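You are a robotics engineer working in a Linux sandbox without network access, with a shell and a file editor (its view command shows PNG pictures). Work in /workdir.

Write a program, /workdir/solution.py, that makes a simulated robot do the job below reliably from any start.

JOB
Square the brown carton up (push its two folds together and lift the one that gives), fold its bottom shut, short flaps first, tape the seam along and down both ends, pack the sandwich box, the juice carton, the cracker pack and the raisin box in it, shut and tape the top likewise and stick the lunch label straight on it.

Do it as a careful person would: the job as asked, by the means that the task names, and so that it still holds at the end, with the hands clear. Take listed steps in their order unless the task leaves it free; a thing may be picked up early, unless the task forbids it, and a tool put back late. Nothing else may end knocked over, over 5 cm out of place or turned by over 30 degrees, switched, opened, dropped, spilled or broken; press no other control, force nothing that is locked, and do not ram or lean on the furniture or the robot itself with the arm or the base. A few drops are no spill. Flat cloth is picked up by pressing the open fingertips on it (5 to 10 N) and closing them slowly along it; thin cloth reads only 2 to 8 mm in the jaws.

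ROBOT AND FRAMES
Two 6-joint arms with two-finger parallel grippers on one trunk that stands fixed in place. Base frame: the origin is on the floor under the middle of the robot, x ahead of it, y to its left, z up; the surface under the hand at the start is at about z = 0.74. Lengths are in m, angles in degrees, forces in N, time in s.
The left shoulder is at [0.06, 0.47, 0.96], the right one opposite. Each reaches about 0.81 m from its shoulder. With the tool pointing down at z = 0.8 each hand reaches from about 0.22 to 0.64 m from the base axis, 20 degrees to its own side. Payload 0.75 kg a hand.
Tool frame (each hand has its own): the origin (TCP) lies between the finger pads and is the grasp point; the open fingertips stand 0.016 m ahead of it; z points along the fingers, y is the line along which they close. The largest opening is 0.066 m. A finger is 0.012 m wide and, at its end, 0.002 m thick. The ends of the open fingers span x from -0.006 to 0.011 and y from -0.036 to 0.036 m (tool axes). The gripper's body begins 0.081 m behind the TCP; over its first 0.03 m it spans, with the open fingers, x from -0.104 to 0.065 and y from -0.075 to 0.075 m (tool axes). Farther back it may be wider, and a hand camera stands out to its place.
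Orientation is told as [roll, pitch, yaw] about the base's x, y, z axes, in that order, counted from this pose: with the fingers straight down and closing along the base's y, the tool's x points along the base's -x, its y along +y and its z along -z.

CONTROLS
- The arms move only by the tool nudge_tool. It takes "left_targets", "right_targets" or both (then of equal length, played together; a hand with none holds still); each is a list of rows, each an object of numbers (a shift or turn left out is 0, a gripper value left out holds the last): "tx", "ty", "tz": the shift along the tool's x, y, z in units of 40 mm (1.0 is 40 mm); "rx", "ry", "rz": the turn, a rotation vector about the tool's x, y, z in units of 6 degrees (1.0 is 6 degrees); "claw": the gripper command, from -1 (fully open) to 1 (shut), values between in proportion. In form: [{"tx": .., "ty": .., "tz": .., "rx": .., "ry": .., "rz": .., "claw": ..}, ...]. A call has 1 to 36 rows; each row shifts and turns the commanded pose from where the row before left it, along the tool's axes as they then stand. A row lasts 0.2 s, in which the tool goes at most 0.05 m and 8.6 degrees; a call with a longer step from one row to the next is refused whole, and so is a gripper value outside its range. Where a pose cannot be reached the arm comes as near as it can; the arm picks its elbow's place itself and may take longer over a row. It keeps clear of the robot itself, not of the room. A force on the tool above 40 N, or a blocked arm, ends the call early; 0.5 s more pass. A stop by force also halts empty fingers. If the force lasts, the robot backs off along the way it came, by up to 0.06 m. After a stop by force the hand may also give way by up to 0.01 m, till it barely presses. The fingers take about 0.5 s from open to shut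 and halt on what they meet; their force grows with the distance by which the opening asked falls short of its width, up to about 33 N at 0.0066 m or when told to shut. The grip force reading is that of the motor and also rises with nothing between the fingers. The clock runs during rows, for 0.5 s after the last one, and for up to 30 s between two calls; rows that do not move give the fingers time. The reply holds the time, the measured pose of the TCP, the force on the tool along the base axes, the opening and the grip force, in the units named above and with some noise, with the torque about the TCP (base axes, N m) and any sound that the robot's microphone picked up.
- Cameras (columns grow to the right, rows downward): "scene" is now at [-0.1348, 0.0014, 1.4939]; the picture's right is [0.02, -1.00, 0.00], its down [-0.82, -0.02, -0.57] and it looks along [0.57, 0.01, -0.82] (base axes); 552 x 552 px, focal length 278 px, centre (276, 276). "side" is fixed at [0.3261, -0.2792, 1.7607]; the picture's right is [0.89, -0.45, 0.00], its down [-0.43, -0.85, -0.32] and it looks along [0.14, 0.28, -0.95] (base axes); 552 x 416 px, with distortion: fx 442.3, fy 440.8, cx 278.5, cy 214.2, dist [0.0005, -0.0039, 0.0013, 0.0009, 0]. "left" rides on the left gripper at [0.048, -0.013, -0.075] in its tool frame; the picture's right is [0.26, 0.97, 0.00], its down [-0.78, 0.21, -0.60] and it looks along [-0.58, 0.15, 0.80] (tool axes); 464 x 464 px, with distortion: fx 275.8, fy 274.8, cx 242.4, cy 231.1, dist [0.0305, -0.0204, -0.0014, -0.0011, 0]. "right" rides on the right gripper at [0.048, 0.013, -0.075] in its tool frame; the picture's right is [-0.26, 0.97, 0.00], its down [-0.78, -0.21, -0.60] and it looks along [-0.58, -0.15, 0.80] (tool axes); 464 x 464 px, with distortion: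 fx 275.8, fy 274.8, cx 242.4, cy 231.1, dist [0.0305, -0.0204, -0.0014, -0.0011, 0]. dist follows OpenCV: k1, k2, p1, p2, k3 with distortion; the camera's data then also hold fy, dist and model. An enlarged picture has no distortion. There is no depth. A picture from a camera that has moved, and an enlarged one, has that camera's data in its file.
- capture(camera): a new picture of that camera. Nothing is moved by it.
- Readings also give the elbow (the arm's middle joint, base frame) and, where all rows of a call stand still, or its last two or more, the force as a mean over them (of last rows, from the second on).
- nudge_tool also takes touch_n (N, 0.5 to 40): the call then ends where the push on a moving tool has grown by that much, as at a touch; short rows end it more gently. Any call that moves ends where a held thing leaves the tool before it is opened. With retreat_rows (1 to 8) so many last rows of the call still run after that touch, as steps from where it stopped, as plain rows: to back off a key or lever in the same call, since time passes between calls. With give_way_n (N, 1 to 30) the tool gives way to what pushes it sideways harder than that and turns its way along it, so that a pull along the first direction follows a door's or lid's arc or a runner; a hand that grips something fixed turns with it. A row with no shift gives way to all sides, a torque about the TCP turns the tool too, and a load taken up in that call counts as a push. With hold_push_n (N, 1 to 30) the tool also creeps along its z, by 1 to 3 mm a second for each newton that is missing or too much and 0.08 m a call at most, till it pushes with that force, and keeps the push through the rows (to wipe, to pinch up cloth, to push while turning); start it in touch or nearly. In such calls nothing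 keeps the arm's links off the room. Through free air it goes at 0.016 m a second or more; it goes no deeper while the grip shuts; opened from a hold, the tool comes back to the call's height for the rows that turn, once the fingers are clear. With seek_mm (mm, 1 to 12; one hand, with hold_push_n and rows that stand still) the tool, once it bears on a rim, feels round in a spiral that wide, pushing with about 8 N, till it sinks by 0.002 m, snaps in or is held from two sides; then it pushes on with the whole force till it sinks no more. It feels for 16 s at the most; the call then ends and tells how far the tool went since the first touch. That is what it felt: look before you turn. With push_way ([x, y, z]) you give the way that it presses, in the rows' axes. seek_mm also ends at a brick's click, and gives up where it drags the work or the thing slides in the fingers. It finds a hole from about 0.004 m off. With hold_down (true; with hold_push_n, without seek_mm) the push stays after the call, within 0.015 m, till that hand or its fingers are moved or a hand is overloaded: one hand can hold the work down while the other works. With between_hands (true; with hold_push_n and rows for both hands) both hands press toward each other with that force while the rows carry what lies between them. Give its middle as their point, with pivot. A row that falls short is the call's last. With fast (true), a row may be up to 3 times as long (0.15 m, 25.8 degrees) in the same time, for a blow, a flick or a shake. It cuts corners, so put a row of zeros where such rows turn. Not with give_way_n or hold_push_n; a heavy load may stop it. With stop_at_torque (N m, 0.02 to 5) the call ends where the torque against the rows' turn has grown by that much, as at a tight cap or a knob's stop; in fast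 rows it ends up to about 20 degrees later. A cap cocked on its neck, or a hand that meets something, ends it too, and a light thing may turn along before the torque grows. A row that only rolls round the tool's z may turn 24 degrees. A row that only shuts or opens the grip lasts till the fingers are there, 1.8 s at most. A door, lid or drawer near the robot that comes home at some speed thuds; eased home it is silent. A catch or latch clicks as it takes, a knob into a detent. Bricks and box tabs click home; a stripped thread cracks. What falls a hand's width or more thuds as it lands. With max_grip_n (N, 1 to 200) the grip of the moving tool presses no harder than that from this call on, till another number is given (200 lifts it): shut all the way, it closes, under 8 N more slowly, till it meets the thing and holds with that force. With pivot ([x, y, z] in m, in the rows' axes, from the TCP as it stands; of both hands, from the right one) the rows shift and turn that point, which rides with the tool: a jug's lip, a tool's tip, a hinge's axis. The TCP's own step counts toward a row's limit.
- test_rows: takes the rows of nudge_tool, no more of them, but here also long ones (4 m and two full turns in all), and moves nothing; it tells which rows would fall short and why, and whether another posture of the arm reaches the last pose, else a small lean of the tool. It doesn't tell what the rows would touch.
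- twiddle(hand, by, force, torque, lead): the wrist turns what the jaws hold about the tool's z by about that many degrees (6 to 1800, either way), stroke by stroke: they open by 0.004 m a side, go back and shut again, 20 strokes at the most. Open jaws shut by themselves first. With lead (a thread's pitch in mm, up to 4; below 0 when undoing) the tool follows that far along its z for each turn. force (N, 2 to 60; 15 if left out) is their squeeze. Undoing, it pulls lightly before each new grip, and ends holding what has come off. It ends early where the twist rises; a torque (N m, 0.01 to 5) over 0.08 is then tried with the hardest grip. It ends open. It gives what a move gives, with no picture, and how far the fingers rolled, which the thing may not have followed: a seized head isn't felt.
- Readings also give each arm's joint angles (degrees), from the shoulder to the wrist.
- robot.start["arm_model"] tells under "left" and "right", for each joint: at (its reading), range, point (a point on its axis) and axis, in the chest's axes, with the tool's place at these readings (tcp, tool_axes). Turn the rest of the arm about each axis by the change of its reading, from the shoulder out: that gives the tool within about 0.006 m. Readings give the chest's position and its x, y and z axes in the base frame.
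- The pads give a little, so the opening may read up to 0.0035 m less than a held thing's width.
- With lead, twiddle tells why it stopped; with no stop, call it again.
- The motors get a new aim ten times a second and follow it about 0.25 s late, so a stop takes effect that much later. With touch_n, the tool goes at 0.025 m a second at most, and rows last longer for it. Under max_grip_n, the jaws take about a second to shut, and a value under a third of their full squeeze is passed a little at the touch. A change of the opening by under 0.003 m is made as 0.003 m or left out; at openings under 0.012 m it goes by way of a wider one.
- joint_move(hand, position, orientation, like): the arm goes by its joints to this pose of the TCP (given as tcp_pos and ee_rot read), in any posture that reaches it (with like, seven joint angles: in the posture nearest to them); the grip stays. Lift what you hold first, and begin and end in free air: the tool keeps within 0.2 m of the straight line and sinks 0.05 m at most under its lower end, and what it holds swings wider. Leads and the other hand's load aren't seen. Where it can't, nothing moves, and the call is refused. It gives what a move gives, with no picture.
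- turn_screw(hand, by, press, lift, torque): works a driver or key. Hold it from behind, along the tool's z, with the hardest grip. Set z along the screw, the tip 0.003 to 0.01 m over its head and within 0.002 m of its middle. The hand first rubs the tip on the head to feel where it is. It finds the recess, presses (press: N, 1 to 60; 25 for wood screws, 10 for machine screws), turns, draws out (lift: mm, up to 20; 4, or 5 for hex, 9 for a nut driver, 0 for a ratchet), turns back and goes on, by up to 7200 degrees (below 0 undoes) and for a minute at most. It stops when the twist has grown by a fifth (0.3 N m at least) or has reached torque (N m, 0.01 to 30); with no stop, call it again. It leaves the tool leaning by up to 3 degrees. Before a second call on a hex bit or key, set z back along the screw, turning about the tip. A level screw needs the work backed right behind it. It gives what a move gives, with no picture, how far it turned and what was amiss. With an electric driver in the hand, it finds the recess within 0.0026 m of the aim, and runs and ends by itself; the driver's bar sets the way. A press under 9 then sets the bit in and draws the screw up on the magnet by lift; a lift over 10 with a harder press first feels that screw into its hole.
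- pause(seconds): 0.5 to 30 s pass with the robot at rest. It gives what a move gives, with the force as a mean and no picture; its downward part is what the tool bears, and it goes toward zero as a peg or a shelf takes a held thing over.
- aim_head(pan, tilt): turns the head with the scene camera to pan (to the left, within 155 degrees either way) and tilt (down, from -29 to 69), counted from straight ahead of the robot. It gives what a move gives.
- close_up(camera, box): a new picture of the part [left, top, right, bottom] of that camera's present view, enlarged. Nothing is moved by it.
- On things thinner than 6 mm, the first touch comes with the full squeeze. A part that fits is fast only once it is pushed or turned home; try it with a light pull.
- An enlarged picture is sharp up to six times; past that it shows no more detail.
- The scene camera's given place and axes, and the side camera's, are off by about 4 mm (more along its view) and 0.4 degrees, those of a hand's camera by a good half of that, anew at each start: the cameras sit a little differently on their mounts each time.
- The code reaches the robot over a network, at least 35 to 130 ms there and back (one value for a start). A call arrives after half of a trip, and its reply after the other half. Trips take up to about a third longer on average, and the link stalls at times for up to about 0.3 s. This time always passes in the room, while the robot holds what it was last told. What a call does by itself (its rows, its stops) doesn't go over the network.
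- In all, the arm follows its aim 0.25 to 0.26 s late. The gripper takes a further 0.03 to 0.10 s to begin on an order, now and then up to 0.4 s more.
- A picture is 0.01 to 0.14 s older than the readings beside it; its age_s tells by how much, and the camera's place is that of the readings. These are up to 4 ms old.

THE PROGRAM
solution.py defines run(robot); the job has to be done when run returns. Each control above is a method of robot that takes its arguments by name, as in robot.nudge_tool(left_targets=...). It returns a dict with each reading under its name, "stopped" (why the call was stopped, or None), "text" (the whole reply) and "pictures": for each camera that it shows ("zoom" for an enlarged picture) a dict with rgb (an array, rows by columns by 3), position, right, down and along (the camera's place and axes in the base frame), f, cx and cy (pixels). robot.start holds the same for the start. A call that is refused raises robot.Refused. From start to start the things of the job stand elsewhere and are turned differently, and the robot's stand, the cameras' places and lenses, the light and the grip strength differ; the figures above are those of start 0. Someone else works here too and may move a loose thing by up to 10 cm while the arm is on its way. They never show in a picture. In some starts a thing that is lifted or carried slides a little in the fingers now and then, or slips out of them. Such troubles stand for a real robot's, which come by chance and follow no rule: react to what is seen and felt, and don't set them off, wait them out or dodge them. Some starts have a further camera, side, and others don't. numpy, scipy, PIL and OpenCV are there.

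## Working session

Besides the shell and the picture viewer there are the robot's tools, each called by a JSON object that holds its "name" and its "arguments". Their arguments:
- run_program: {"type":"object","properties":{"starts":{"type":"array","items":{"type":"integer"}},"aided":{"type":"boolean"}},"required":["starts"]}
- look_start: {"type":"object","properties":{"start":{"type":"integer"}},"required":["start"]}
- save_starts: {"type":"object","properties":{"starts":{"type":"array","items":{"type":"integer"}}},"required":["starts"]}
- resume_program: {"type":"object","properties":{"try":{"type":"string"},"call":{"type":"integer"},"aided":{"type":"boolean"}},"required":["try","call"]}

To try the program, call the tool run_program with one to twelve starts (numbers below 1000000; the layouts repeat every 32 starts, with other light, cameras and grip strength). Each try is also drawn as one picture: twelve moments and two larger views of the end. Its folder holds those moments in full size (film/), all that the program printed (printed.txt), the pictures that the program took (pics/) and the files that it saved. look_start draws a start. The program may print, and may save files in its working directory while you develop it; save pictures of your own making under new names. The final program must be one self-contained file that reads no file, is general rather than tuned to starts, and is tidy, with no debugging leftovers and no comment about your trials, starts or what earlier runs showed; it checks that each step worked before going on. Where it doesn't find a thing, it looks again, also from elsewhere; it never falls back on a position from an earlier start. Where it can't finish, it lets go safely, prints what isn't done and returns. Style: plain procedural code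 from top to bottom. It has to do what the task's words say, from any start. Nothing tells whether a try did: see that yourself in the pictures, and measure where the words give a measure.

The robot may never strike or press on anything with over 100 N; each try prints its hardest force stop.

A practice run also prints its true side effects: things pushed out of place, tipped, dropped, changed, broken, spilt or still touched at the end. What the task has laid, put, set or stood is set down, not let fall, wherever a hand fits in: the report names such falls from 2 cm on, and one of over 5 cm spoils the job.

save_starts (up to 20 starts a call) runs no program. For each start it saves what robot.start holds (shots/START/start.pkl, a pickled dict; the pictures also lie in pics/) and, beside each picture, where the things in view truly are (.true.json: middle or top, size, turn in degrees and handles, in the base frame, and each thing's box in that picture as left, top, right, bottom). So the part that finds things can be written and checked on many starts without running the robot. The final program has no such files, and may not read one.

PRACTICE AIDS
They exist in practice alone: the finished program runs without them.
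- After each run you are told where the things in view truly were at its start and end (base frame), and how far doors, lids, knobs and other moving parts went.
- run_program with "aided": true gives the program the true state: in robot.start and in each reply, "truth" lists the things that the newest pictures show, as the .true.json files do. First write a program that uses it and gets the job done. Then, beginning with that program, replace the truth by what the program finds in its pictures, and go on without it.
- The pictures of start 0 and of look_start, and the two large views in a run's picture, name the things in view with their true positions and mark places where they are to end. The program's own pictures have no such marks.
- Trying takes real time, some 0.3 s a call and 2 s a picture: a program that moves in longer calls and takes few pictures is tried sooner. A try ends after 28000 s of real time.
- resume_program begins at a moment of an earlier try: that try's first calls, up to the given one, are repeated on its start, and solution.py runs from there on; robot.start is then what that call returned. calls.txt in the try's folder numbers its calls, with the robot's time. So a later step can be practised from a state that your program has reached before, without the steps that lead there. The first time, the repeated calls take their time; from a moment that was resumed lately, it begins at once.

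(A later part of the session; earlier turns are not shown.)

```bash
cd /workdir && cat src/55_tape.py src/50_shut.py
```

```text
# ------------------------------------------------------------------- taping

GUN_POINTS = np.vstack([HANDLE[0], ROLL[0, ::3], ROLL[0, 1::3], drum(*ROLLER[:2], 0.014, -0.029, 0.029)[0, ::3]])
NOSE_DOWN = np.column_stack([-Z, X, -Y])


def hanging(droop_angle=48):
    """The gun in the tool's axes, as it hangs from the fingers."""
    R = np.column_stack([vec(cosd(droop_angle), 0, sind(droop_angle)), -Y, vec(sind(droop_angle), 0, -cosd(droop_angle))])
    return vec(0, 0, 0.006) + R @ vec(0.047, 0.0165, 0.014), R


def gun_grasp(gun, lean=0):
    return compose(gun, (vec(-0.053, -0.017, -0.005 + 0.02 * sind(lean)), rx(-lean) @ np.diag([1, -1, -1])))


def gun_arc(gun):
    """The hand's way from the gun lying flat to the gun hanging free, its nose staying on the table at first."""
    grasp, nose = gun_grasp(gun), gun[1][:, 0]
    return [shifted(grasp, 0.22 * sind(a) * Z + 0.2 * (1 - cosd(a)) * nose) for a in range(0, 51, 10)] + [shifted(grasp, 0.24 * Z + 0.06 * nose)]


def off_body(pose):
    return gap_to(placed(pose, GRIPPER), BODY)


def grip_gun(lean):
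    """Shut the fingers lightly on the handle, after a look from close by."""
    grasp = gun_grasp(S["at"]["gun"], lean)
    approach("right", [shifted(grasp, 0.09 * Z), grasp], grip=0.066)
    go("right", shifted(grasp, 0.045 * Z))
    cam = hand_picture("right")
    gun = settle(cam, gun_parts(cam), S["at"]["gun"], (0.003, 0.003, 0))
    note("gun", lean, (gun[0] - S["at"]["gun"][0]) * 1000, share(cam, colour(cam, "red"), placed(gun, HANDLE)))
    if norm(gun[0] - S["at"]["gun"][0]) > 0.02 or share(cam, colour(cam, "red"), placed(gun, HANDLE)) < 0.6:
        raise Trouble("the tape gun has been moved")
    note_gun(gun)
    go("right", shifted(gun_grasp(gun, lean), 0.035 * Z), grip=0.042 + lean / 3000, least=3)
    go("right", gun_grasp(gun, lean), speed=0.06)
    width = jaws("right", 0, 6, max_grip_n=15)
    note("gun width", width)
    if not 0.015 < width < 0.027 + lean / 2000:
        raise Trouble("the fingers have missed the tape gun's handle")


def draw_gun_out(gun):
    """Slide a gun that lies too near the robot to be taken from straight above."""
    out = gun[1][:, 1]
    grip_gun(max(range(8, 33, 4), key=lambda lean: min(0.01, off_body(gun_grasp(gun, lean)))))
    by = max(np.arange(0.01, 0.07, 0.003), key=lambda d: min(0.01, off_body(shifted(gun_grasp(S["at"]["gun"]), d * out))))
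    step("right", by * out, speed=0.04)
    jaws("right", 0.05, max_grip_n=200)
    note_gun(shifted(gun, by * out))
    step("right", 0.09 * Z)


def take_gun():
    for _ in range(3):
        park("right")
        look_for_gun()
        if off_body(gun_grasp(S["at"]["gun"])) > 0.004:
            break
        draw_gun_out(S["at"]["gun"])
    grip_gun(0)
    take_up("right", "gun", placed(hanging(), GUN_POINTS), (0.42, vec(0.06, 0, 0.04)))
    del S["things"]["gun handle"]
    go("right", gun_arc(S["at"]["gun"])[1:], speed=0.07)
    jaws("right", 0, max_grip_n=200)


def gun_in_hand():
    """Hold the gun up before the head to see by what angle it droops in the fingers."""
    R = rz(-25) @ NOSE_DOWN
    approach("right", [compose((vec(0.2, -0.22, 0.93) - R @ ROLLER, R), inverse(hanging()))])
    cam, tool = head_picture(vec(0.2, -0.22, 1), 0.15), pose_of("right")
    strand = drum(*ROLLER[:2], ROLLER_RADIUS, -0.023, 0.025)
    strand[0, 8:16, :2] = 0.06, 0.045

    def solids(x):
        return placed(compose(tool, hanging(x[0])), np.concatenate([ROLL, strand])) + x[1] * cam["right"] + x[2] * cam["down"]

    tape = colour(cam, "tape")
    x, _ = best_of(lambda x: under(cam, tape - 0.3, solids(x))[0], [vec(a, 0, 0) for a in (34, 48, 62)], (3, 0.004, 0.004))
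    note("held", x, share(cam, tape, solids(x)), width_of("right"))
    if share(cam, tape, solids(x)) < 0.42 or not 30 < x[0] < 62 or norm(x[1:]) > 0.02:
        raise Trouble("the tape gun does not hang as it should")
    return x[0] + 1.4


def lay_gun():
    gun = S["at"]["gun"]
    way = gun_arc(shifted(gun, -0.006 * gun[1][:, 0]))[::-1]
    approach("right", way)
    go("right", way[1:3], speed=0.07)
    S["load"]["right"] = (0.0, np.zeros(3))
    go("right", way[3:], speed=0.07)
    jaws("right", 0.042)
    let_go("right")
    note_gun(gun)
    step("right", 0.1 * Z)


def rolling(carton, held, along, height, lean):
    """The tool pose that has the gun's roller here, its handle leaning so far toward the near end."""
    R = ry(-lean) @ NOSE_DOWN
    return compose(carton, compose((vec(along, 0, LID + height) - R @ ROLLER, R), inverse(held)))


def taping_way(carton, held):
    out, r = END + ROLLER_RADIUS, ROLLER_RADIUS
    return [rolling(carton, held, *at) for at in ((out + 0.015, 0.01, 0), (out + 0.015, -0.043, 0), (out, r, 0), (0.05, r, 15), (-END, r, 25),
                                                  (-out - 0.008, r, 54), (-out - 0.014, -0.012, 56), (-out - 0.014, -0.047, 56), (-out - 0.06, 0.022, 35))]


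def bear_down(pose, push):
    """Press the roller down at this pose and follow till the flaps are met; returns how much lower they lie than thought."""
    depth = 0.0
    for _ in range(2):
        go("right", shifted(pose, -depth * Z), push=push, speed=0.03, least=3)
        depth += np.clip((placed(aim_of("right"), S["point"]["right"]) - placed(pose_of("right"), S["point"]["right"]))[2], -0.008, 0.008)
    note("bear", round(depth * 1000, 1), force_on("right"))
    if depth > 0.014:
        raise Trouble("the roller has missed the carton")
    go("right", shifted(pose, -depth * Z), speed=0.03)
    return depth


def draw_tape(carton, droop_angle):
    """Hold the flaps shut with the left hand and roll the tape up the far end, along the seam and down the near end."""
    u, w = carton[1][:, 0], carton[1][:, 1]
    out, r = END + ROLLER_RADIUS, ROLLER_RADIUS

    def at(along, height, lean):
        return rolling(carton, hanging(droop_angle - lean / 20), along, height, lean)

    approach("left", [across_seam(carton, 0, -0.04, 0.06), across_seam(carton, 0, -0.032)], grip=0)
    confirm_carton()
    go("left", across_seam(carton, 0, -0.032), speed=0.05, push=-10 * Z)
    go("left", across_seam(carton, 0, -0.032), push=-20 * Z, least=3)
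    note_carton(S["stance"], S["carton"], S["skew"], (90, 90, 70, 70))
    S["point"]["right"] = placed(hanging(droop_angle), ROLLER)
    approach("right", taping_way(carton, hanging(droop_angle)))
    go("right", at(out + 0.015, -0.037, 0), speed=0.07)
    wg("free")
    note("free", 1000 * (pose_of("right")[0] - aim_of("right")[0]))
    check_free("right", 0.009)
    go("right", at(out, -0.037, 0), speed=0.03, push=-10 * u, least=4)
    wg("touch")
    go("right", at(out, 0.006, 0), speed=0.03)
    wg("up")
    go("right", at(out, r + 0.006, 0), push=-2 * u, least=4)
    wg("corner")
    go("right", [at(out - 0.006, r + 0.01, 2), at(END - 0.016, r + 0.007, 6)], speed=0.03, push=-3 * u)
    wg("over")
    top = r - bear_down(at(END - 0.018, r, 8), -12 * Z - 3 * u)
    wg("top")
    go("right", at(0.05, top, 15), speed=0.04)
    go("left", across_seam(carton, 0, -0.032, 0.006), push=0 * Z, least=2)
    go("left", across_seam(carton, 0.02, 0.045, 0.03))
    go("left", across_seam(carton, 0.02, 0.045), speed=0.05)
    go("left", across_seam(carton, 0.02, 0.045), push=-15 * Z, least=3)
    top -= bear_down(at(0.05, top, 15), -12 * Z - 3 * u)
    wg("mid")
    go("right", [at(0, top, 18), at(-END + 0.004, top, 22)], speed=0.04)
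    wg("end")
    go("right", at(-END, top, 50), push=-6 * Z)
    wg("edge")
    go("right", at(-out - 0.008, r + 0.003, 54), speed=0.03, push=-2 * Z)
    for first, last in ((-0.012, -0.012), (-0.024, -0.045)):
        go("right", at(-out - 0.014, first, 56), speed=0.04, push=0 * Z)
        go("right", at(-out, first, 56), speed=0.03, push=10 * u, least=3)
        wg("wall")
        go("right", at(-out, last, 56), speed=0.03)
        wg("down")
        go("right", at(-out - 0.014, last, 56), speed=0.04, push=0 * Z, least=2)
    go("right", [at(-out - 0.06, 0.022, 35), at(-out - 0.06, 0.075, 20)], speed=0.06)
    S["point"]["right"] = 0.016 * Z
    go("left", across_seam(carton, 0.02, 0.045, 0.03), push=0 * Z)
    step("left", 0.05 * Z + 0.05 * w)


def tape_shown(cam, carton, spots):
    """For each of these places on the carton's middle line, whether its colour differs from the card on both sides."""
    picture = np.log(cv2.GaussianBlur(cam["rgb"].astype(np.float32), (0, 0), 1.5) + 5)
    at = project(cam, placed(carton, np.array(spots)[:, None] + np.outer((-0.012, 0.012, -0.042, 0.042), Y))) - 0.5
    colours = cv2.remap(picture, at.astype(np.float32), None, cv2.INTER_LINEAR)
    red, green, blue = (colours[:, :2] - colours[:, 2:]).mean(1).T
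    note("tape", (np.linalg.norm([red - green, green - blue, (red + green + blue) / 9], axis=0) * 100).round().astype(int))
    return np.linalg.norm([red - green, green - blue, (red + green + blue) / 9], axis=0) > 0.04


def is_taped(carton):
    """See the tape along the seam and down the near end from the head, and down the far end from the right hand."""
    cam, end = head_picture(carton[0] + LID * Z, 0.15), placed(carton, vec(END, 0, 0.03))
    seam = tape_shown(cam, carton, [(along, 0, LID) for along in np.linspace(-0.095, 0.095, 20)])
    near = tape_shown(cam, carton, [(-END, 0, height) for height in (0.04, 0.032, 0.024)])
    views = [looking_at("right", end, heading(S["carton"][2] + azimuth, tilt), 0.24) for azimuth in (120, 140, 160) for tilt in (35, 50)]
    approach("right", [min(views, key=lambda pose: strain("right", [pose], ()))], grip=0.066)
    far = tape_shown(hand_picture("right"), carton, [(END, 0, height) for height in (0.04, 0.032, 0.024)])
    return seam.mean() > 0.85 and near.all() and far.all()


def tape_seam(stance):
    if not fold_long_flaps(stance):
        return False
    if min(S["flaps"][2:]) > 75:
        if is_taped(standing()):
            return True
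        if S["done"].count(stance + " strip") >= 3:
            S["doubts"].append(f"the tape may not be whole on the side that was up with the carton {stance}")
            return True
    take_gun()
    draw_tape(standing(), gun_in_hand())
    S["done"].append(stance + " strip")
    lay_gun()
    S["flaps"][:] = SHUT


# ------------------------------------------------------------------ folding


def on_short_flap(carton, hand, angle, gap=0.0055):
    """The shut fingertips on the outside of this hand's short flap, folded so far."""
    s, lean = -SIDE[hand], np.interp(angle, (0, 90, 145), (35, 27, 18))
    point = vec(-0.105 * s, 0.006, SHORT_RIM + 0.0015) + ry(s * angle) @ vec(-gap * s, 0, 0.06)
    return compose(carton, tip_at(point, axes(vec(s * sind(lean), 0.08, -cosd(lean)), x=-Y)))


def creasing_ways(carton, most):
    return {h: [on_short_flap(carton, h, 0, 0.035)] + [on_short_flap(carton, h, a) for a in np.linspace(0, most, 5)] for h in HANDS}


def fold_short_flaps(stance):
    carton = see_standing(stance, -90)
    if min(S["flaps"][:2]) > 62:
        return True
    most = 130 if stance == "upright" else 140
    for h, way in creasing_ways(carton, most).items():
        approach(h, way, grip=0)
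    confirm_carton()
    move(*[[on_short_flap(carton, h, a) for a in range(0, most + 1, 10)] for h in HANDS], speed=0.07)
    call("pause", seconds=13)
    watch("creasing")
    move(*[[on_short_flap(carton, h, a, 0.012) for a in range(most - 10, 40, -15)] for h in HANDS], speed=0.08)
    move(*[shifted(aim_of(h), 0.05 * Z + 0.03 * SIDE[h] * carton[1][:, 0]) for h in HANDS])
    S["flaps"][:2] = 78


def on_long_flap(carton, hand, angle):
    """The side of the shut fingers on the edge of this hand's long flap, folded so far."""
    s, lean = -SIDE[hand], np.interp(angle, (30, 70, 88), (91, 76, 66))
    R = axes(vec(0, -s * sind(lean), -cosd(lean)), x=s * Z)
    edge = vec(-0.02 * s, 0.075 * s, LONG_RIM) + rx(s * angle) @ vec(0, 0.004 * s, 0.076)
    return compose(carton, (edge - R @ vec(-0.0096 * s, 0, 0.002), R))


def on_both_short_flaps(carton, height):
    return compose(carton, tip_at(vec(0, -0.015, LONG_RIM + height), axes(0.36 * Y - Z, x=Y - 0.17 * X)))


def across_seam(carton, along, across, height=0.0):
    """The left hand's shut fingers lying on the long flaps."""
    R = axes(heading(-72, 71), x=Z)
    return compose(carton, (vec(along, across, LONG_RIM + 0.003 + height) - R @ vec(-0.006, 0, 0.016), R))


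def taping_cost(x, level):
    """How hard it is to fold the long flaps, to tape them and to do the next step with the carton here."""
    carton, held = lying(x, level), hanging()
    cost = cramped(x, 0.055) + strains({h: [on_long_flap(carton, h, a) for a in (0, 45, 88)] for h in HANDS})
    cost += strain("right", [compose(carton, NEAR_FLAP[0])]) + strain("right", [on_both_short_flaps(carton, z) for z in (0.1, 0)])
    cost += strain("left", [across_seam(carton, 0, -0.04, 0.06), across_seam(carton, 0, -0.032), across_seam(carton, 0.02, 0.045)])
    way = taping_way(carton, held)
    gun = np.vstack([placed(compose(pose, held), GUN_POINTS) for pose in way])
    cost += strain("right", way) + lack(gap_to(gun, BODY), 0.02) + crowding(gun, 0.02, ("carton", "gun", "gun handle"))
    if level == ON_BOTTOM:
        return cost + strain("right", labelling_way(carton)[::5])
    return cost + strains({h: [compose(lying(x - (0, 0, 90), level), clamping(h, SECOND_ROLL, 0.015))] for h in HANDS})


def shift_carton(goal):
    """Slide the standing carton to this place: by an open flap, or else between both hands."""
    frames = [blend(standing(), standing(goal), t) for t in np.linspace(0, 1, 9)]
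    if S["flaps"][2] < 15:
        way = min(([compose(frame, grasp) for frame in frames] for grasp in NEAR_FLAP), key=lambda way: strain("right", way))
        approach("right", [shifted(way[0], 0.07 * Z)] + way, grip=0.04)
        pinch_flap("right", way[0])
        go("right", way, spin=25)
        jaws("right", 0.03)
        step("right", 0.06 * Z)
    else:
        holds = [([(p, R @ rz(yaw)) for p, R in frames], (half, vec(0, aside, 0.015), 0, 20))
                 for yaw, half in ((0, END), (-90, FLANK)) for aside in (0, 0.03, -0.03)]
        carry_carton(*min(holds, key=lambda hold: strains(clamp_ways(*hold))))
    note_carton(S["stance"], goal, S["skew"], S["flaps"])


def turn_for_taping(stance, slack=1.5):
    level = see_standing(stance, -60)[0][2]
    here = taping_cost(S["carton"], level)
    note("here", here)
    if here < slack:
        return True
    goal = best_place(lambda x: taping_cost(x, level), vec(max(0.355, S["edge"] + 0.06), -0.05, -28), (0.02, 0.02, 6))
    if norm((S["carton"] - goal) * (1, 1, 0.0025)) < 0.012 or here < taping_cost(goal, level) + slack:
        return True
    shift_carton(goal)


def fold_long_flaps(stance):
    if not turn_for_taping(stance, 10):
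        return False
    if min(S["flaps"][2:]) > 38:
        return True
    carton = standing()
    w, loose = carton[1][:, 1], max(S["flaps"][2:]) < 25
    left, right = ([on_long_flap(carton, h, max(a, first - 5)) for a in range(0, 89, 8)] for h, first in zip(HANDS, S["flaps"][:1:-1]))
    approach("left", [shifted(left[0], 0.03 * Z + 0.03 * w)] + left, grip=0)
    if loose:
        approach("right", [on_both_short_flaps(carton, z) for z in (0.1, 0)], grip=0.066)
        go("right", on_both_short_flaps(carton, 0.03))
        confirm_carton()
        go("right", on_both_short_flaps(carton, -0.016), speed=0.04)
    go("left", shifted(left[0], 0.008 * Z), speed=0.06)
    go("left", left[:2], speed=0.04, push=-6 * Z - 1.5 * w)
    go("left", left[2:7], speed=0.05, push=-8 * Z)
    watch("48")
    if loose:
        go("right", [shifted(on_both_short_flaps(carton, z), -out * w) for z, out in ((0.04, 0.015), (0.11, 0.04))])
    go("left", left[7:], speed=0.04)
    approach("right", [shifted(right[0], 0.03 * Z - 0.03 * w)] + right, grip=0)
    go("right", shifted(right[0], 0.008 * Z), speed=0.06)
    go("right", right[:2], speed=0.04, push=-6 * Z + 1.5 * w)
    go("right", right[2:6], speed=0.05, push=-8 * Z)
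    watch("40")
    go("left", [on_long_flap(carton, "left", a) for a in (75, 60, 45)], speed=0.05, push=0 * Z)
    step("left", 0.04 * Z + 0.03 * w)
    go("right", right[6:], speed=0.04)
    call("pause", seconds=6)
    go("right", [on_long_flap(carton, "right", a) for a in (75, 60, 45)], speed=0.05, push=0 * Z)
    step("right", 0.04 * Z - 0.05 * w)
    S["flaps"][:] = 88, 88, 52, 52
```

```bash
cd /workdir && cat src/60_pack.py src/80_run.py; cat t10.py off.py ed.py
```

```text
# ------------------------------------------------------------------ packing

# Per pack: its place along and across the carton and the height it rests at; how far from its middle it is held;
# the lean of the fingers on it, and its own tilt lengthwise and sideways as it is set down.
STOWAGE = {"sandwich box": (0.056, -0.002, 0.008, 0.045, 20, 8, 20), "juice carton": (-0.056, -0.003, 0.008, 0.042, 24, 8, -20),
           "cracker pack": (0, -0.008, 0.008, 0.034, 24, 8, 0), "raisin box": (0, -0.03, 0.036, 0.017, 24, 4, 0)}


def pack_grasp(name, offset, lean, tilt=0):
    """The tool in the axes of a pack whose y runs along it."""
    height = max(0, PACKS[name][1][2] / 2 - 0.014) if tilt else PACKS[name][1][2] / 2 - 0.014
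    return tip_at(vec(0, -offset, height), ry(tilt) @ axes(-cosd(lean) * Z - sind(lean) * Y, x=Y))


def stowing_way(carton, name):
    along, across, rest, offset, lean, tilt, roll = STOWAGE[name]
    corners, way = (CORNERS - 0.5) * PACKS[name][1][[1, 0, 2]], []
    for out, rolled, height in ((0.5, 0.5, 0.198), (0.5, 0.5, rest + 0.1), (0.9, 1, rest + 0.04), (1, 1, rest + 0.012), (1, 1, rest)):
        R = ry(-roll * rolled) @ rx(-tilt)
        middle = vec(along * out, across, TABLE - ON_BOTTOM + height - (corners @ R[2]).min())
        way.append(compose(carton, compose((middle, R), pack_grasp(name, offset, lean))))
    return way


def easiest_grasp(name, pose, kinds=None):
    """The effort, and the tool in the pack's axes, of the best of these kinds of grasp, or of those fit for stowing it."""
    def effort(grasp):
        tool = compose(pose, grasp)
        room = crowding(placed(tool, GRIPPER), 0.004, (name, "tray"))
        awkward = norm(rotvec(tool[1].T @ axes(0.4 * X - Z, x=-X))) / 100 + 8 * abs(grasp[1][2, 1])
        return strain("left", [shifted(tool, 0.06 * Z), tool], (*PACKS, "tray")) + room + awkward

    kinds = kinds or [(*STOWAGE[name][3:5], tilt) for tilt in ((0, -15, 15) if name == "raisin box" else (0,))]
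    grasp = min((compose((0 * Z, rz(yaw)), pack_grasp(name, *kind)) for yaw in (90, -90) for kind in kinds), key=effort)
    return effort(grasp), grasp


def look_for_pack(name):
    last = S["at"][name][0]

    def find(cam):
        return find_pack(cam, name, last, 0.03) or find_pack(cam, name, last, 0.14) or find_pack(cam, name, vec(0.38, 0.2), 0.34)

    note_pack(name, seek(name, find, "left", last, 0.2))
    return S["at"][name]


def take_pack(name, grasp):
    sides, pose = PACKS[name][1], S["at"][name]
    tool = compose(pose, grasp)
    approach("left", [shifted(tool, 0.06 * Z), tool], grip=0.066)
    go("left", shifted(tool, 0.03 * Z), speed=0.07)
    cam = hand_picture("left")
    own, solid = pack_mask(cam, name, pose[0]), block(0 * X, sides)
    near = settle(cam, [(own - 0.3, solid)], pose)
    note("pack", (near[0] - pose[0]) * 1000, numbers_of(near)[2] - numbers_of(pose)[2], share(cam, own, placed(near, solid)))
    if norm(near[0] - pose[0]) > 0.025 or share(cam, own, placed(near, solid)) < 0.55:
        raise Trouble(f"the {name} has been moved")
    tool = compose(near, grasp)
    go("left", shifted(tool, 0.025 * Z), grip=min(sides[1] + 0.022, 0.066), speed=0.05)
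    go("left", tool, speed=0.06)
    width = jaws("left", 0, 4)
    note("width", width)
    if not sides[2] - 0.006 < width < sides[1] + 0.005:
        raise Trouble(f"the fingers have missed the {name}")
    take_up("left", name, placed(inverse(grasp), lattice(-sides / 2, sides / 2)))
    step("left", 0.03 * Z, speed=0.05)
    step("left", 0.05 * Z)


def bring_nearer(name):
    """Take a pack that lies awkwardly in whatever way is easiest, and set it down on a free place."""
    sides, offset = PACKS[name][1], STOWAGE[name][3]
    grasp = easiest_grasp(name, S["at"][name], [(s * offset / 2, lean) for s in (-1, 0, 1) for lean in (5, 20, 35, 50)])[1]

    def cost(x):
        pose, ground = lying(x, TABLE + sides[2] / 2), footprint(x, sides[:2] / 2)
        room = crowding(ground, 0.02, (name,)) + lack(ground[:, 0].min() - S["edge"], 0.03) + lack(S["left edge"] - ground[:, 1].max(), 0)
        return 4 * room + strain("left", [compose(pose, grasp)], (name,)) + easiest_grasp(name, pose)[0]

    spots = [vec(x, y, yaw) for x in (0.3, 0.37, 0.44, 0.51) for y in (0.12, 0.2, 0.28, 0.36, 0.44) for yaw in range(0, 360, 45)]
    pose = lying(best_place(cost, min(spots, key=cost), (0.02, 0.02, 10)), TABLE + sides[2] / 2)
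    take_pack(name, grasp)
    tool = compose(pose, grasp)
    approach("left", [shifted(tool, 0.07 * Z), tool])
    go("left", tool, speed=0.06)
    jaws("left", 0.066)
    let_go("left")
    note_pack(name, pose)
    step("left", 0.07 * Z)


def share_inside(cam, carton, name):
    """How much of the pack's colour shows in the open carton, against the size of the pack's top."""
    length, breadth, _ = PACKS[name][1]
    inside = placed(carton, block(-0.01 * Z, (0.2, 0.14, 0.06)))
    return under(cam, colour(cam, PACKS[name][0]), inside)[0] / under(cam, colour(cam, "red"), placed(carton, block(0 * Z, (breadth, length, 0))))[1]


def pack(name):
    carton = see_standing("upright", 75)
    if S["holding"] != name:
        inside = share_inside(head_picture(carton[0], 0.16), carton, name)
        note("inside", name, inside)
        if name not in S["things"] and inside > 0.06:
            return True
        effort, grasp = easiest_grasp(name, look_for_pack(name))
        note("grasps", effort)
        if effort > 20:
            return bring_nearer(name)
        take_pack(name, grasp)
    way = stowing_way(carton, name)
    approach("left", way)
    confirm_carton()
    go("left", way[1:3], speed=0.08)
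    go("left", way[3:], speed=0.04)
    watch("stowed")
    st("left")
    jaws("left", width_of("left") + 0.01)
    let_go("left")
    go("left", [shifted(way[3], 0.01 * Z), way[2], way[1], shifted(way[1], 0.07 * Z)], speed=0.08)


# ---------------------------------------------------------------- labelling

LABEL_ACROSS = -0.02


def on_label(along, across, height, pitch):
    return tip_at(vec(along, across, height), axes(cosd(pitch) * X - sind(pitch) * Z, x=Y))


def labelling_way(carton):
    """The label's free end is set down first, and then the hand sinks till that end lies flat."""
    stops = ((-0.016, 0.105, 33), (-0.016, 0.075, 33), (-0.022, 0.067, 34), (-0.03, 0.052, 35), (-0.036, 0.039, 36), (-0.038, 0.028, 36))
    return [compose(carton, on_label(along, LABEL_ACROSS, LID + height, pitch)) for along, height, pitch in stops]


def take_label():
    look_for_feeder()
    label = S["at"]["label"]
    a, grasp = label[1][:, 0], compose(label, on_label(-0.046, 0, 0, 33))
    approach("right", [shifted(grasp, 0.05 * Z - 0.03 * a), grasp], grip=0.036)
    go("right", shifted(grasp, 0.02 * Z - 0.03 * a), speed=0.06)
    cam = hand_picture("right")
    near = settle(cam, label_parts(cam), label)
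    note("label", (near[0] - label[0]) * 1000, numbers_of(near)[2] - numbers_of(label)[2], share(cam, colour(cam, "green"), placed(near, LABEL_BAND)))
    if norm(near[0] - label[0]) > 0.02 or share(cam, colour(cam, "green"), placed(near, LABEL_BAND)) < 0.3:
        raise Trouble("the label has been moved")
    grasp = compose((near[0], label[1]), on_label(-0.046, 0, 0, 33))
    go("right", [shifted(grasp, -0.025 * a), grasp], speed=0.04)
    jaws("right", 0, 4)
    take_up("right", "label", lattice((-0.038, -0.06, 0.016), (0.038, 0.06, 0.12)))
    go("right", [shifted(grasp, 0.02 * Z), shifted(grasp, 0.05 * Z - 0.01 * a)], speed=0.03)
    step("right", 0.09 * Z - 0.03 * a, speed=0.05)
    watch("peeled")


def lay_label(carton):
    """The left hand presses the free end on, so that the held end can be drawn off the finger."""
    u, way = carton[1][:, 0], labelling_way(carton)
    above, down = (across_seam(carton, 0.042, LABEL_ACROSS, height) for height in (0.04, 0))
    approach("right", way)
    confirm_carton()
    go("right", way[1], speed=0.04)
    let_go("right")
    go("right", way[2:], speed=0.03)
    approach("left", [above, down], grip=0)
    go("left", down, speed=0.04)
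    go("left", down, push=-8 * Z, least=3)
    watch("laid")
    jaws("right", 0.012)
    step("right", -0.03 * u - 0.008 * Z, speed=0.03)
    watch("laid")
    go("left", above, push=0 * Z)
    step("right", 0.05 * Z - 0.02 * u)


def rub_label(label):
    """Smooth the label down with the open fingertips, from its middle to either end."""
    for opening in (0.052, 0.018):
        for end in (-0.052, 0.052):
            way = [compose(label, tip_at(vec(along, 0, height), axes(sind(28) * X - cosd(28) * Z, x=-X)))
                   for along, height in ((0, 0.03), (0, 0.003), (end, 0.003), (end, 0.03))]
            approach("right", way, grip=opening)
            go("right", way[1], speed=0.05)
            go("right", way[1], push=-8 * Z, least=2)
            go("right", way[2], speed=0.04)
            go("right", way[3], push=0 * Z)
    S["done"].append("rubbing")


def stick_label():
    carton = see_standing("upright", -60)
    top = carton[0] + LID * Z
    label = find_label(head_picture(top, 0.15), top, 0.12, S["carton"][2] + np.arange(-30, 31, 15))
    if label is None:
        if not turn_for_taping("upright", 10):
            return False
        if S["holding"] != "label":
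            take_label()
        return lay_label(standing())
    note("label at", numbers_of(compose(inverse(carton), label)), lab())
    if "rubbing" not in S["done"]:
        return rub_label(label)
    if abs(numbers_of(compose(inverse(carton), label))[2]) > 6:
        S["doubts"].append("the label is not quite straight")
    return True


# ------------------------------------------------------------------ the job

def withdraw():
    """After a mishap: free both hands, raise them, and put the tape gun back."""
    if S["holding"] not in (None, "label"):
        hand = next(iter(S["held"]))
        if width_of(hand) < 0.008:
            let_go(hand)
    for hand in HANDS:
        S["point"][hand] = 0.016 * Z
        with suppress(Trouble):
            wake(hand)
            if hand not in S["held"]:
                jaws(hand, min(width_of(hand) + 0.015, 0.066), max_grip_n=200)
            step(hand, 0.05 * Z - 0.02 * aim_of(hand)[1][:, 2], push=0 * Z, speed=0.06)
    if S["holding"] == "gun":
        lay_gun()
    park(*HANDS)


def put_back():
    """Set down what is still held, where it was taken from."""
    for hand in list(S["held"]):
        approach(hand, [shifted(S["taken at"], 0.07 * Z), S["taken at"]])
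        go(hand, S["taken at"], speed=0.05)
        jaws(hand, min(width_of(hand) + 0.02, 0.066))
        let_go(hand)


def see_to(step_of_job, *arguments):
    """Repeat a step till it is seen to be done; each round looks first and acts only if it has to."""
    why = "it does not come out right"
    for _ in range(6):
        try:
            if step_of_job(*arguments):
                return
        except Trouble as trouble:
            why = trouble
            note("TROUBLE", trouble)
            with suppress(Trouble):
                withdraw()
    raise Trouble(why)


def get_ready():
    if "carton" not in S:
        calibrate()
    survey()
    return True


JOB = [("find the things", get_ready),
       ("square the carton up", square_up),
       ("stand it bottom up", stand_bottom_up),
       ("fold the short bottom flaps", fold_short_flaps, "bottom up"),
       ("turn it for taping", turn_for_taping, "bottom up"),
       ("fold the long bottom flaps", fold_long_flaps, "bottom up"),
       ("tape the bottom", tape_seam, "bottom up"),
       ("lay it on its end", lay_on_end),
       ("stand it upright", stand_upright),
       *[("pack the " + name, pack, name) for name in PACKS],
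       ("fold the short top flaps", fold_short_flaps, "upright"),
       ("turn it for taping", turn_for_taping, "upright"),
       ("fold the long top flaps", fold_long_flaps, "upright"),
       ("tape the top", tape_seam, "upright"),
       ("stick the label on", stick_label)]


def run(robot):
    begin(robot)
    for k, (_, *step_of_job) in enumerate(JOB):
        try:
            see_to(*step_of_job)
        except Trouble as trouble:
            with suppress(Trouble):
                put_back()
                withdraw()
            print(f"Stopped, since {trouble}. Not done:", "; ".join(name for name, *_ in JOB[k:]))
            return
    print("The carton is packed, taped and labelled" + "".join("; but " + doubt for doubt in S["doubts"]) + ".")
from off import *
def state(run,k):
    s,_=pickle.load(open(f'runs/{run}/ck{k}.pkl','rb')); S.update(s)
if __name__=='__main__':
    run,k,n=sys.argv[1],int(sys.argv[2]),int(sys.argv[3]); state(run,k)
    for h in HANDS: S['aim'][h]=rec(run)[1][n][2][h]+S['offset'][h]
    cam=pic(run,n); st=S['stance']
    xs=[np.r_[S['carton'],0,SHUT]]
    xs=[fit_carton(cam,st,xs[0],False),fit_carton(cam,st,xs[0])]
    ims=[]
    for x in xs:
        P=carton_shape(st,x); print(x,likeness(cam,P),under(cam,carton_clues(cam)[0],P)[0],mismatch(cam,P))
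        im=cam['rgb'].copy()
        for p in project(cam,edge_points(P))[in_sight(cam,P)]: cv2.circle(im,(int(p[0]),int(p[1])),1,(0,255,0),-1)
        ims.append(im)
    sheet(ims+[carton_clues(cam)[0]*127+128],3,520)
import pickle,sys,glob,time,warnings
warnings.filterwarnings('ignore')
for f in sorted(glob.glob('/workdir/src/[0-8]*.py')): exec(open(f).read())
np.set_printoptions(precision=4,suppress=True,linewidth=200)
def note(*a): print(*a)
def data(s):
    return pickle.load(open(sorted(glob.glob(f'/workdir/runs/05[46]_start{s}/data.pkl')+glob.glob(f'/workdir/runs/057_start{s}/data.pkl'))[-1],'rb'))
def calibrated(D,tag):
    p=dict(D[tag][0]); head,offset,mount=D['cal']
    return hand_camera(p,offset[p['hand']],mount[p['hand']]) if 'hand' in p else remounted(p,head)
def sheet(ims,cols,size=400,out='/workdir/v/a.png'):
    ims=[cv2.resize(np.ascontiguousarray(i if i.ndim==3 else np.dstack([i]*3)).astype(np.uint8),(size,size),interpolation=cv2.INTER_AREA) for i in ims]; ims+=[ims[0]*0]*(-len(ims)%cols)
    cv2.imwrite(out,np.vstack([np.hstack(ims[i:i+cols]) for i in range(0,len(ims),cols)])[...,::-1])
def drawn(cam,solids,col=(0,255,0),im=None):
    im=cam['rgb'].copy() if im is None else im
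    for p in outline(cam,np.array(solids),3)[1]: cv2.circle(im,(int(p[0]),int(p[1])),1,col,-1)
    return im
import functools
@functools.lru_cache(None)
def rec(run): return pickle.load(open(f'/workdir/runs/{run}/rec.pkl','rb'))
def pic(run,n,cal=True):
    _,pics,(head,offset,mount)=rec(run); p,t,q=pics[n]; p=dict(p); k=sorted(pics).index(n)
    files=[f for f in sorted(glob.glob(f'/workdir/runs/{run}/pics/*.png')) if '/000_' not in f]
    files=files[-len(pics):]
    p['rgb']=cv2.imread(files[k])[...,::-1].copy(); c=p['cam']
    if cal: p=hand_camera(dict(p,hand=c,joints=q[c]),offset[c],mount[c]) if c in HANDS else remounted(p,head)
    p['T']={x['name'].replace('brown carton ',''):x for x in (t['things'] if isinstance(t,dict) else t or [])}
    return p
def sub(f,a,b):
    f='/workdir/src/'+[x for x in __import__('os').listdir('/workdir/src') if x.startswith(str(f))][0]
    s=open(f).read(); assert a in s,(f,a); open(f,'w').write(s.replace(a,b))
def between(f,a,b,new):
    f='/workdir/src/'+[x for x in __import__('os').listdir('/workdir/src') if x.startswith(str(f))][0]
    s=open(f).read(); i=s.index(a); j=s.index(b,i) if b else len(s); open(f,'w').write(s[:i]+new+s[j:])
```

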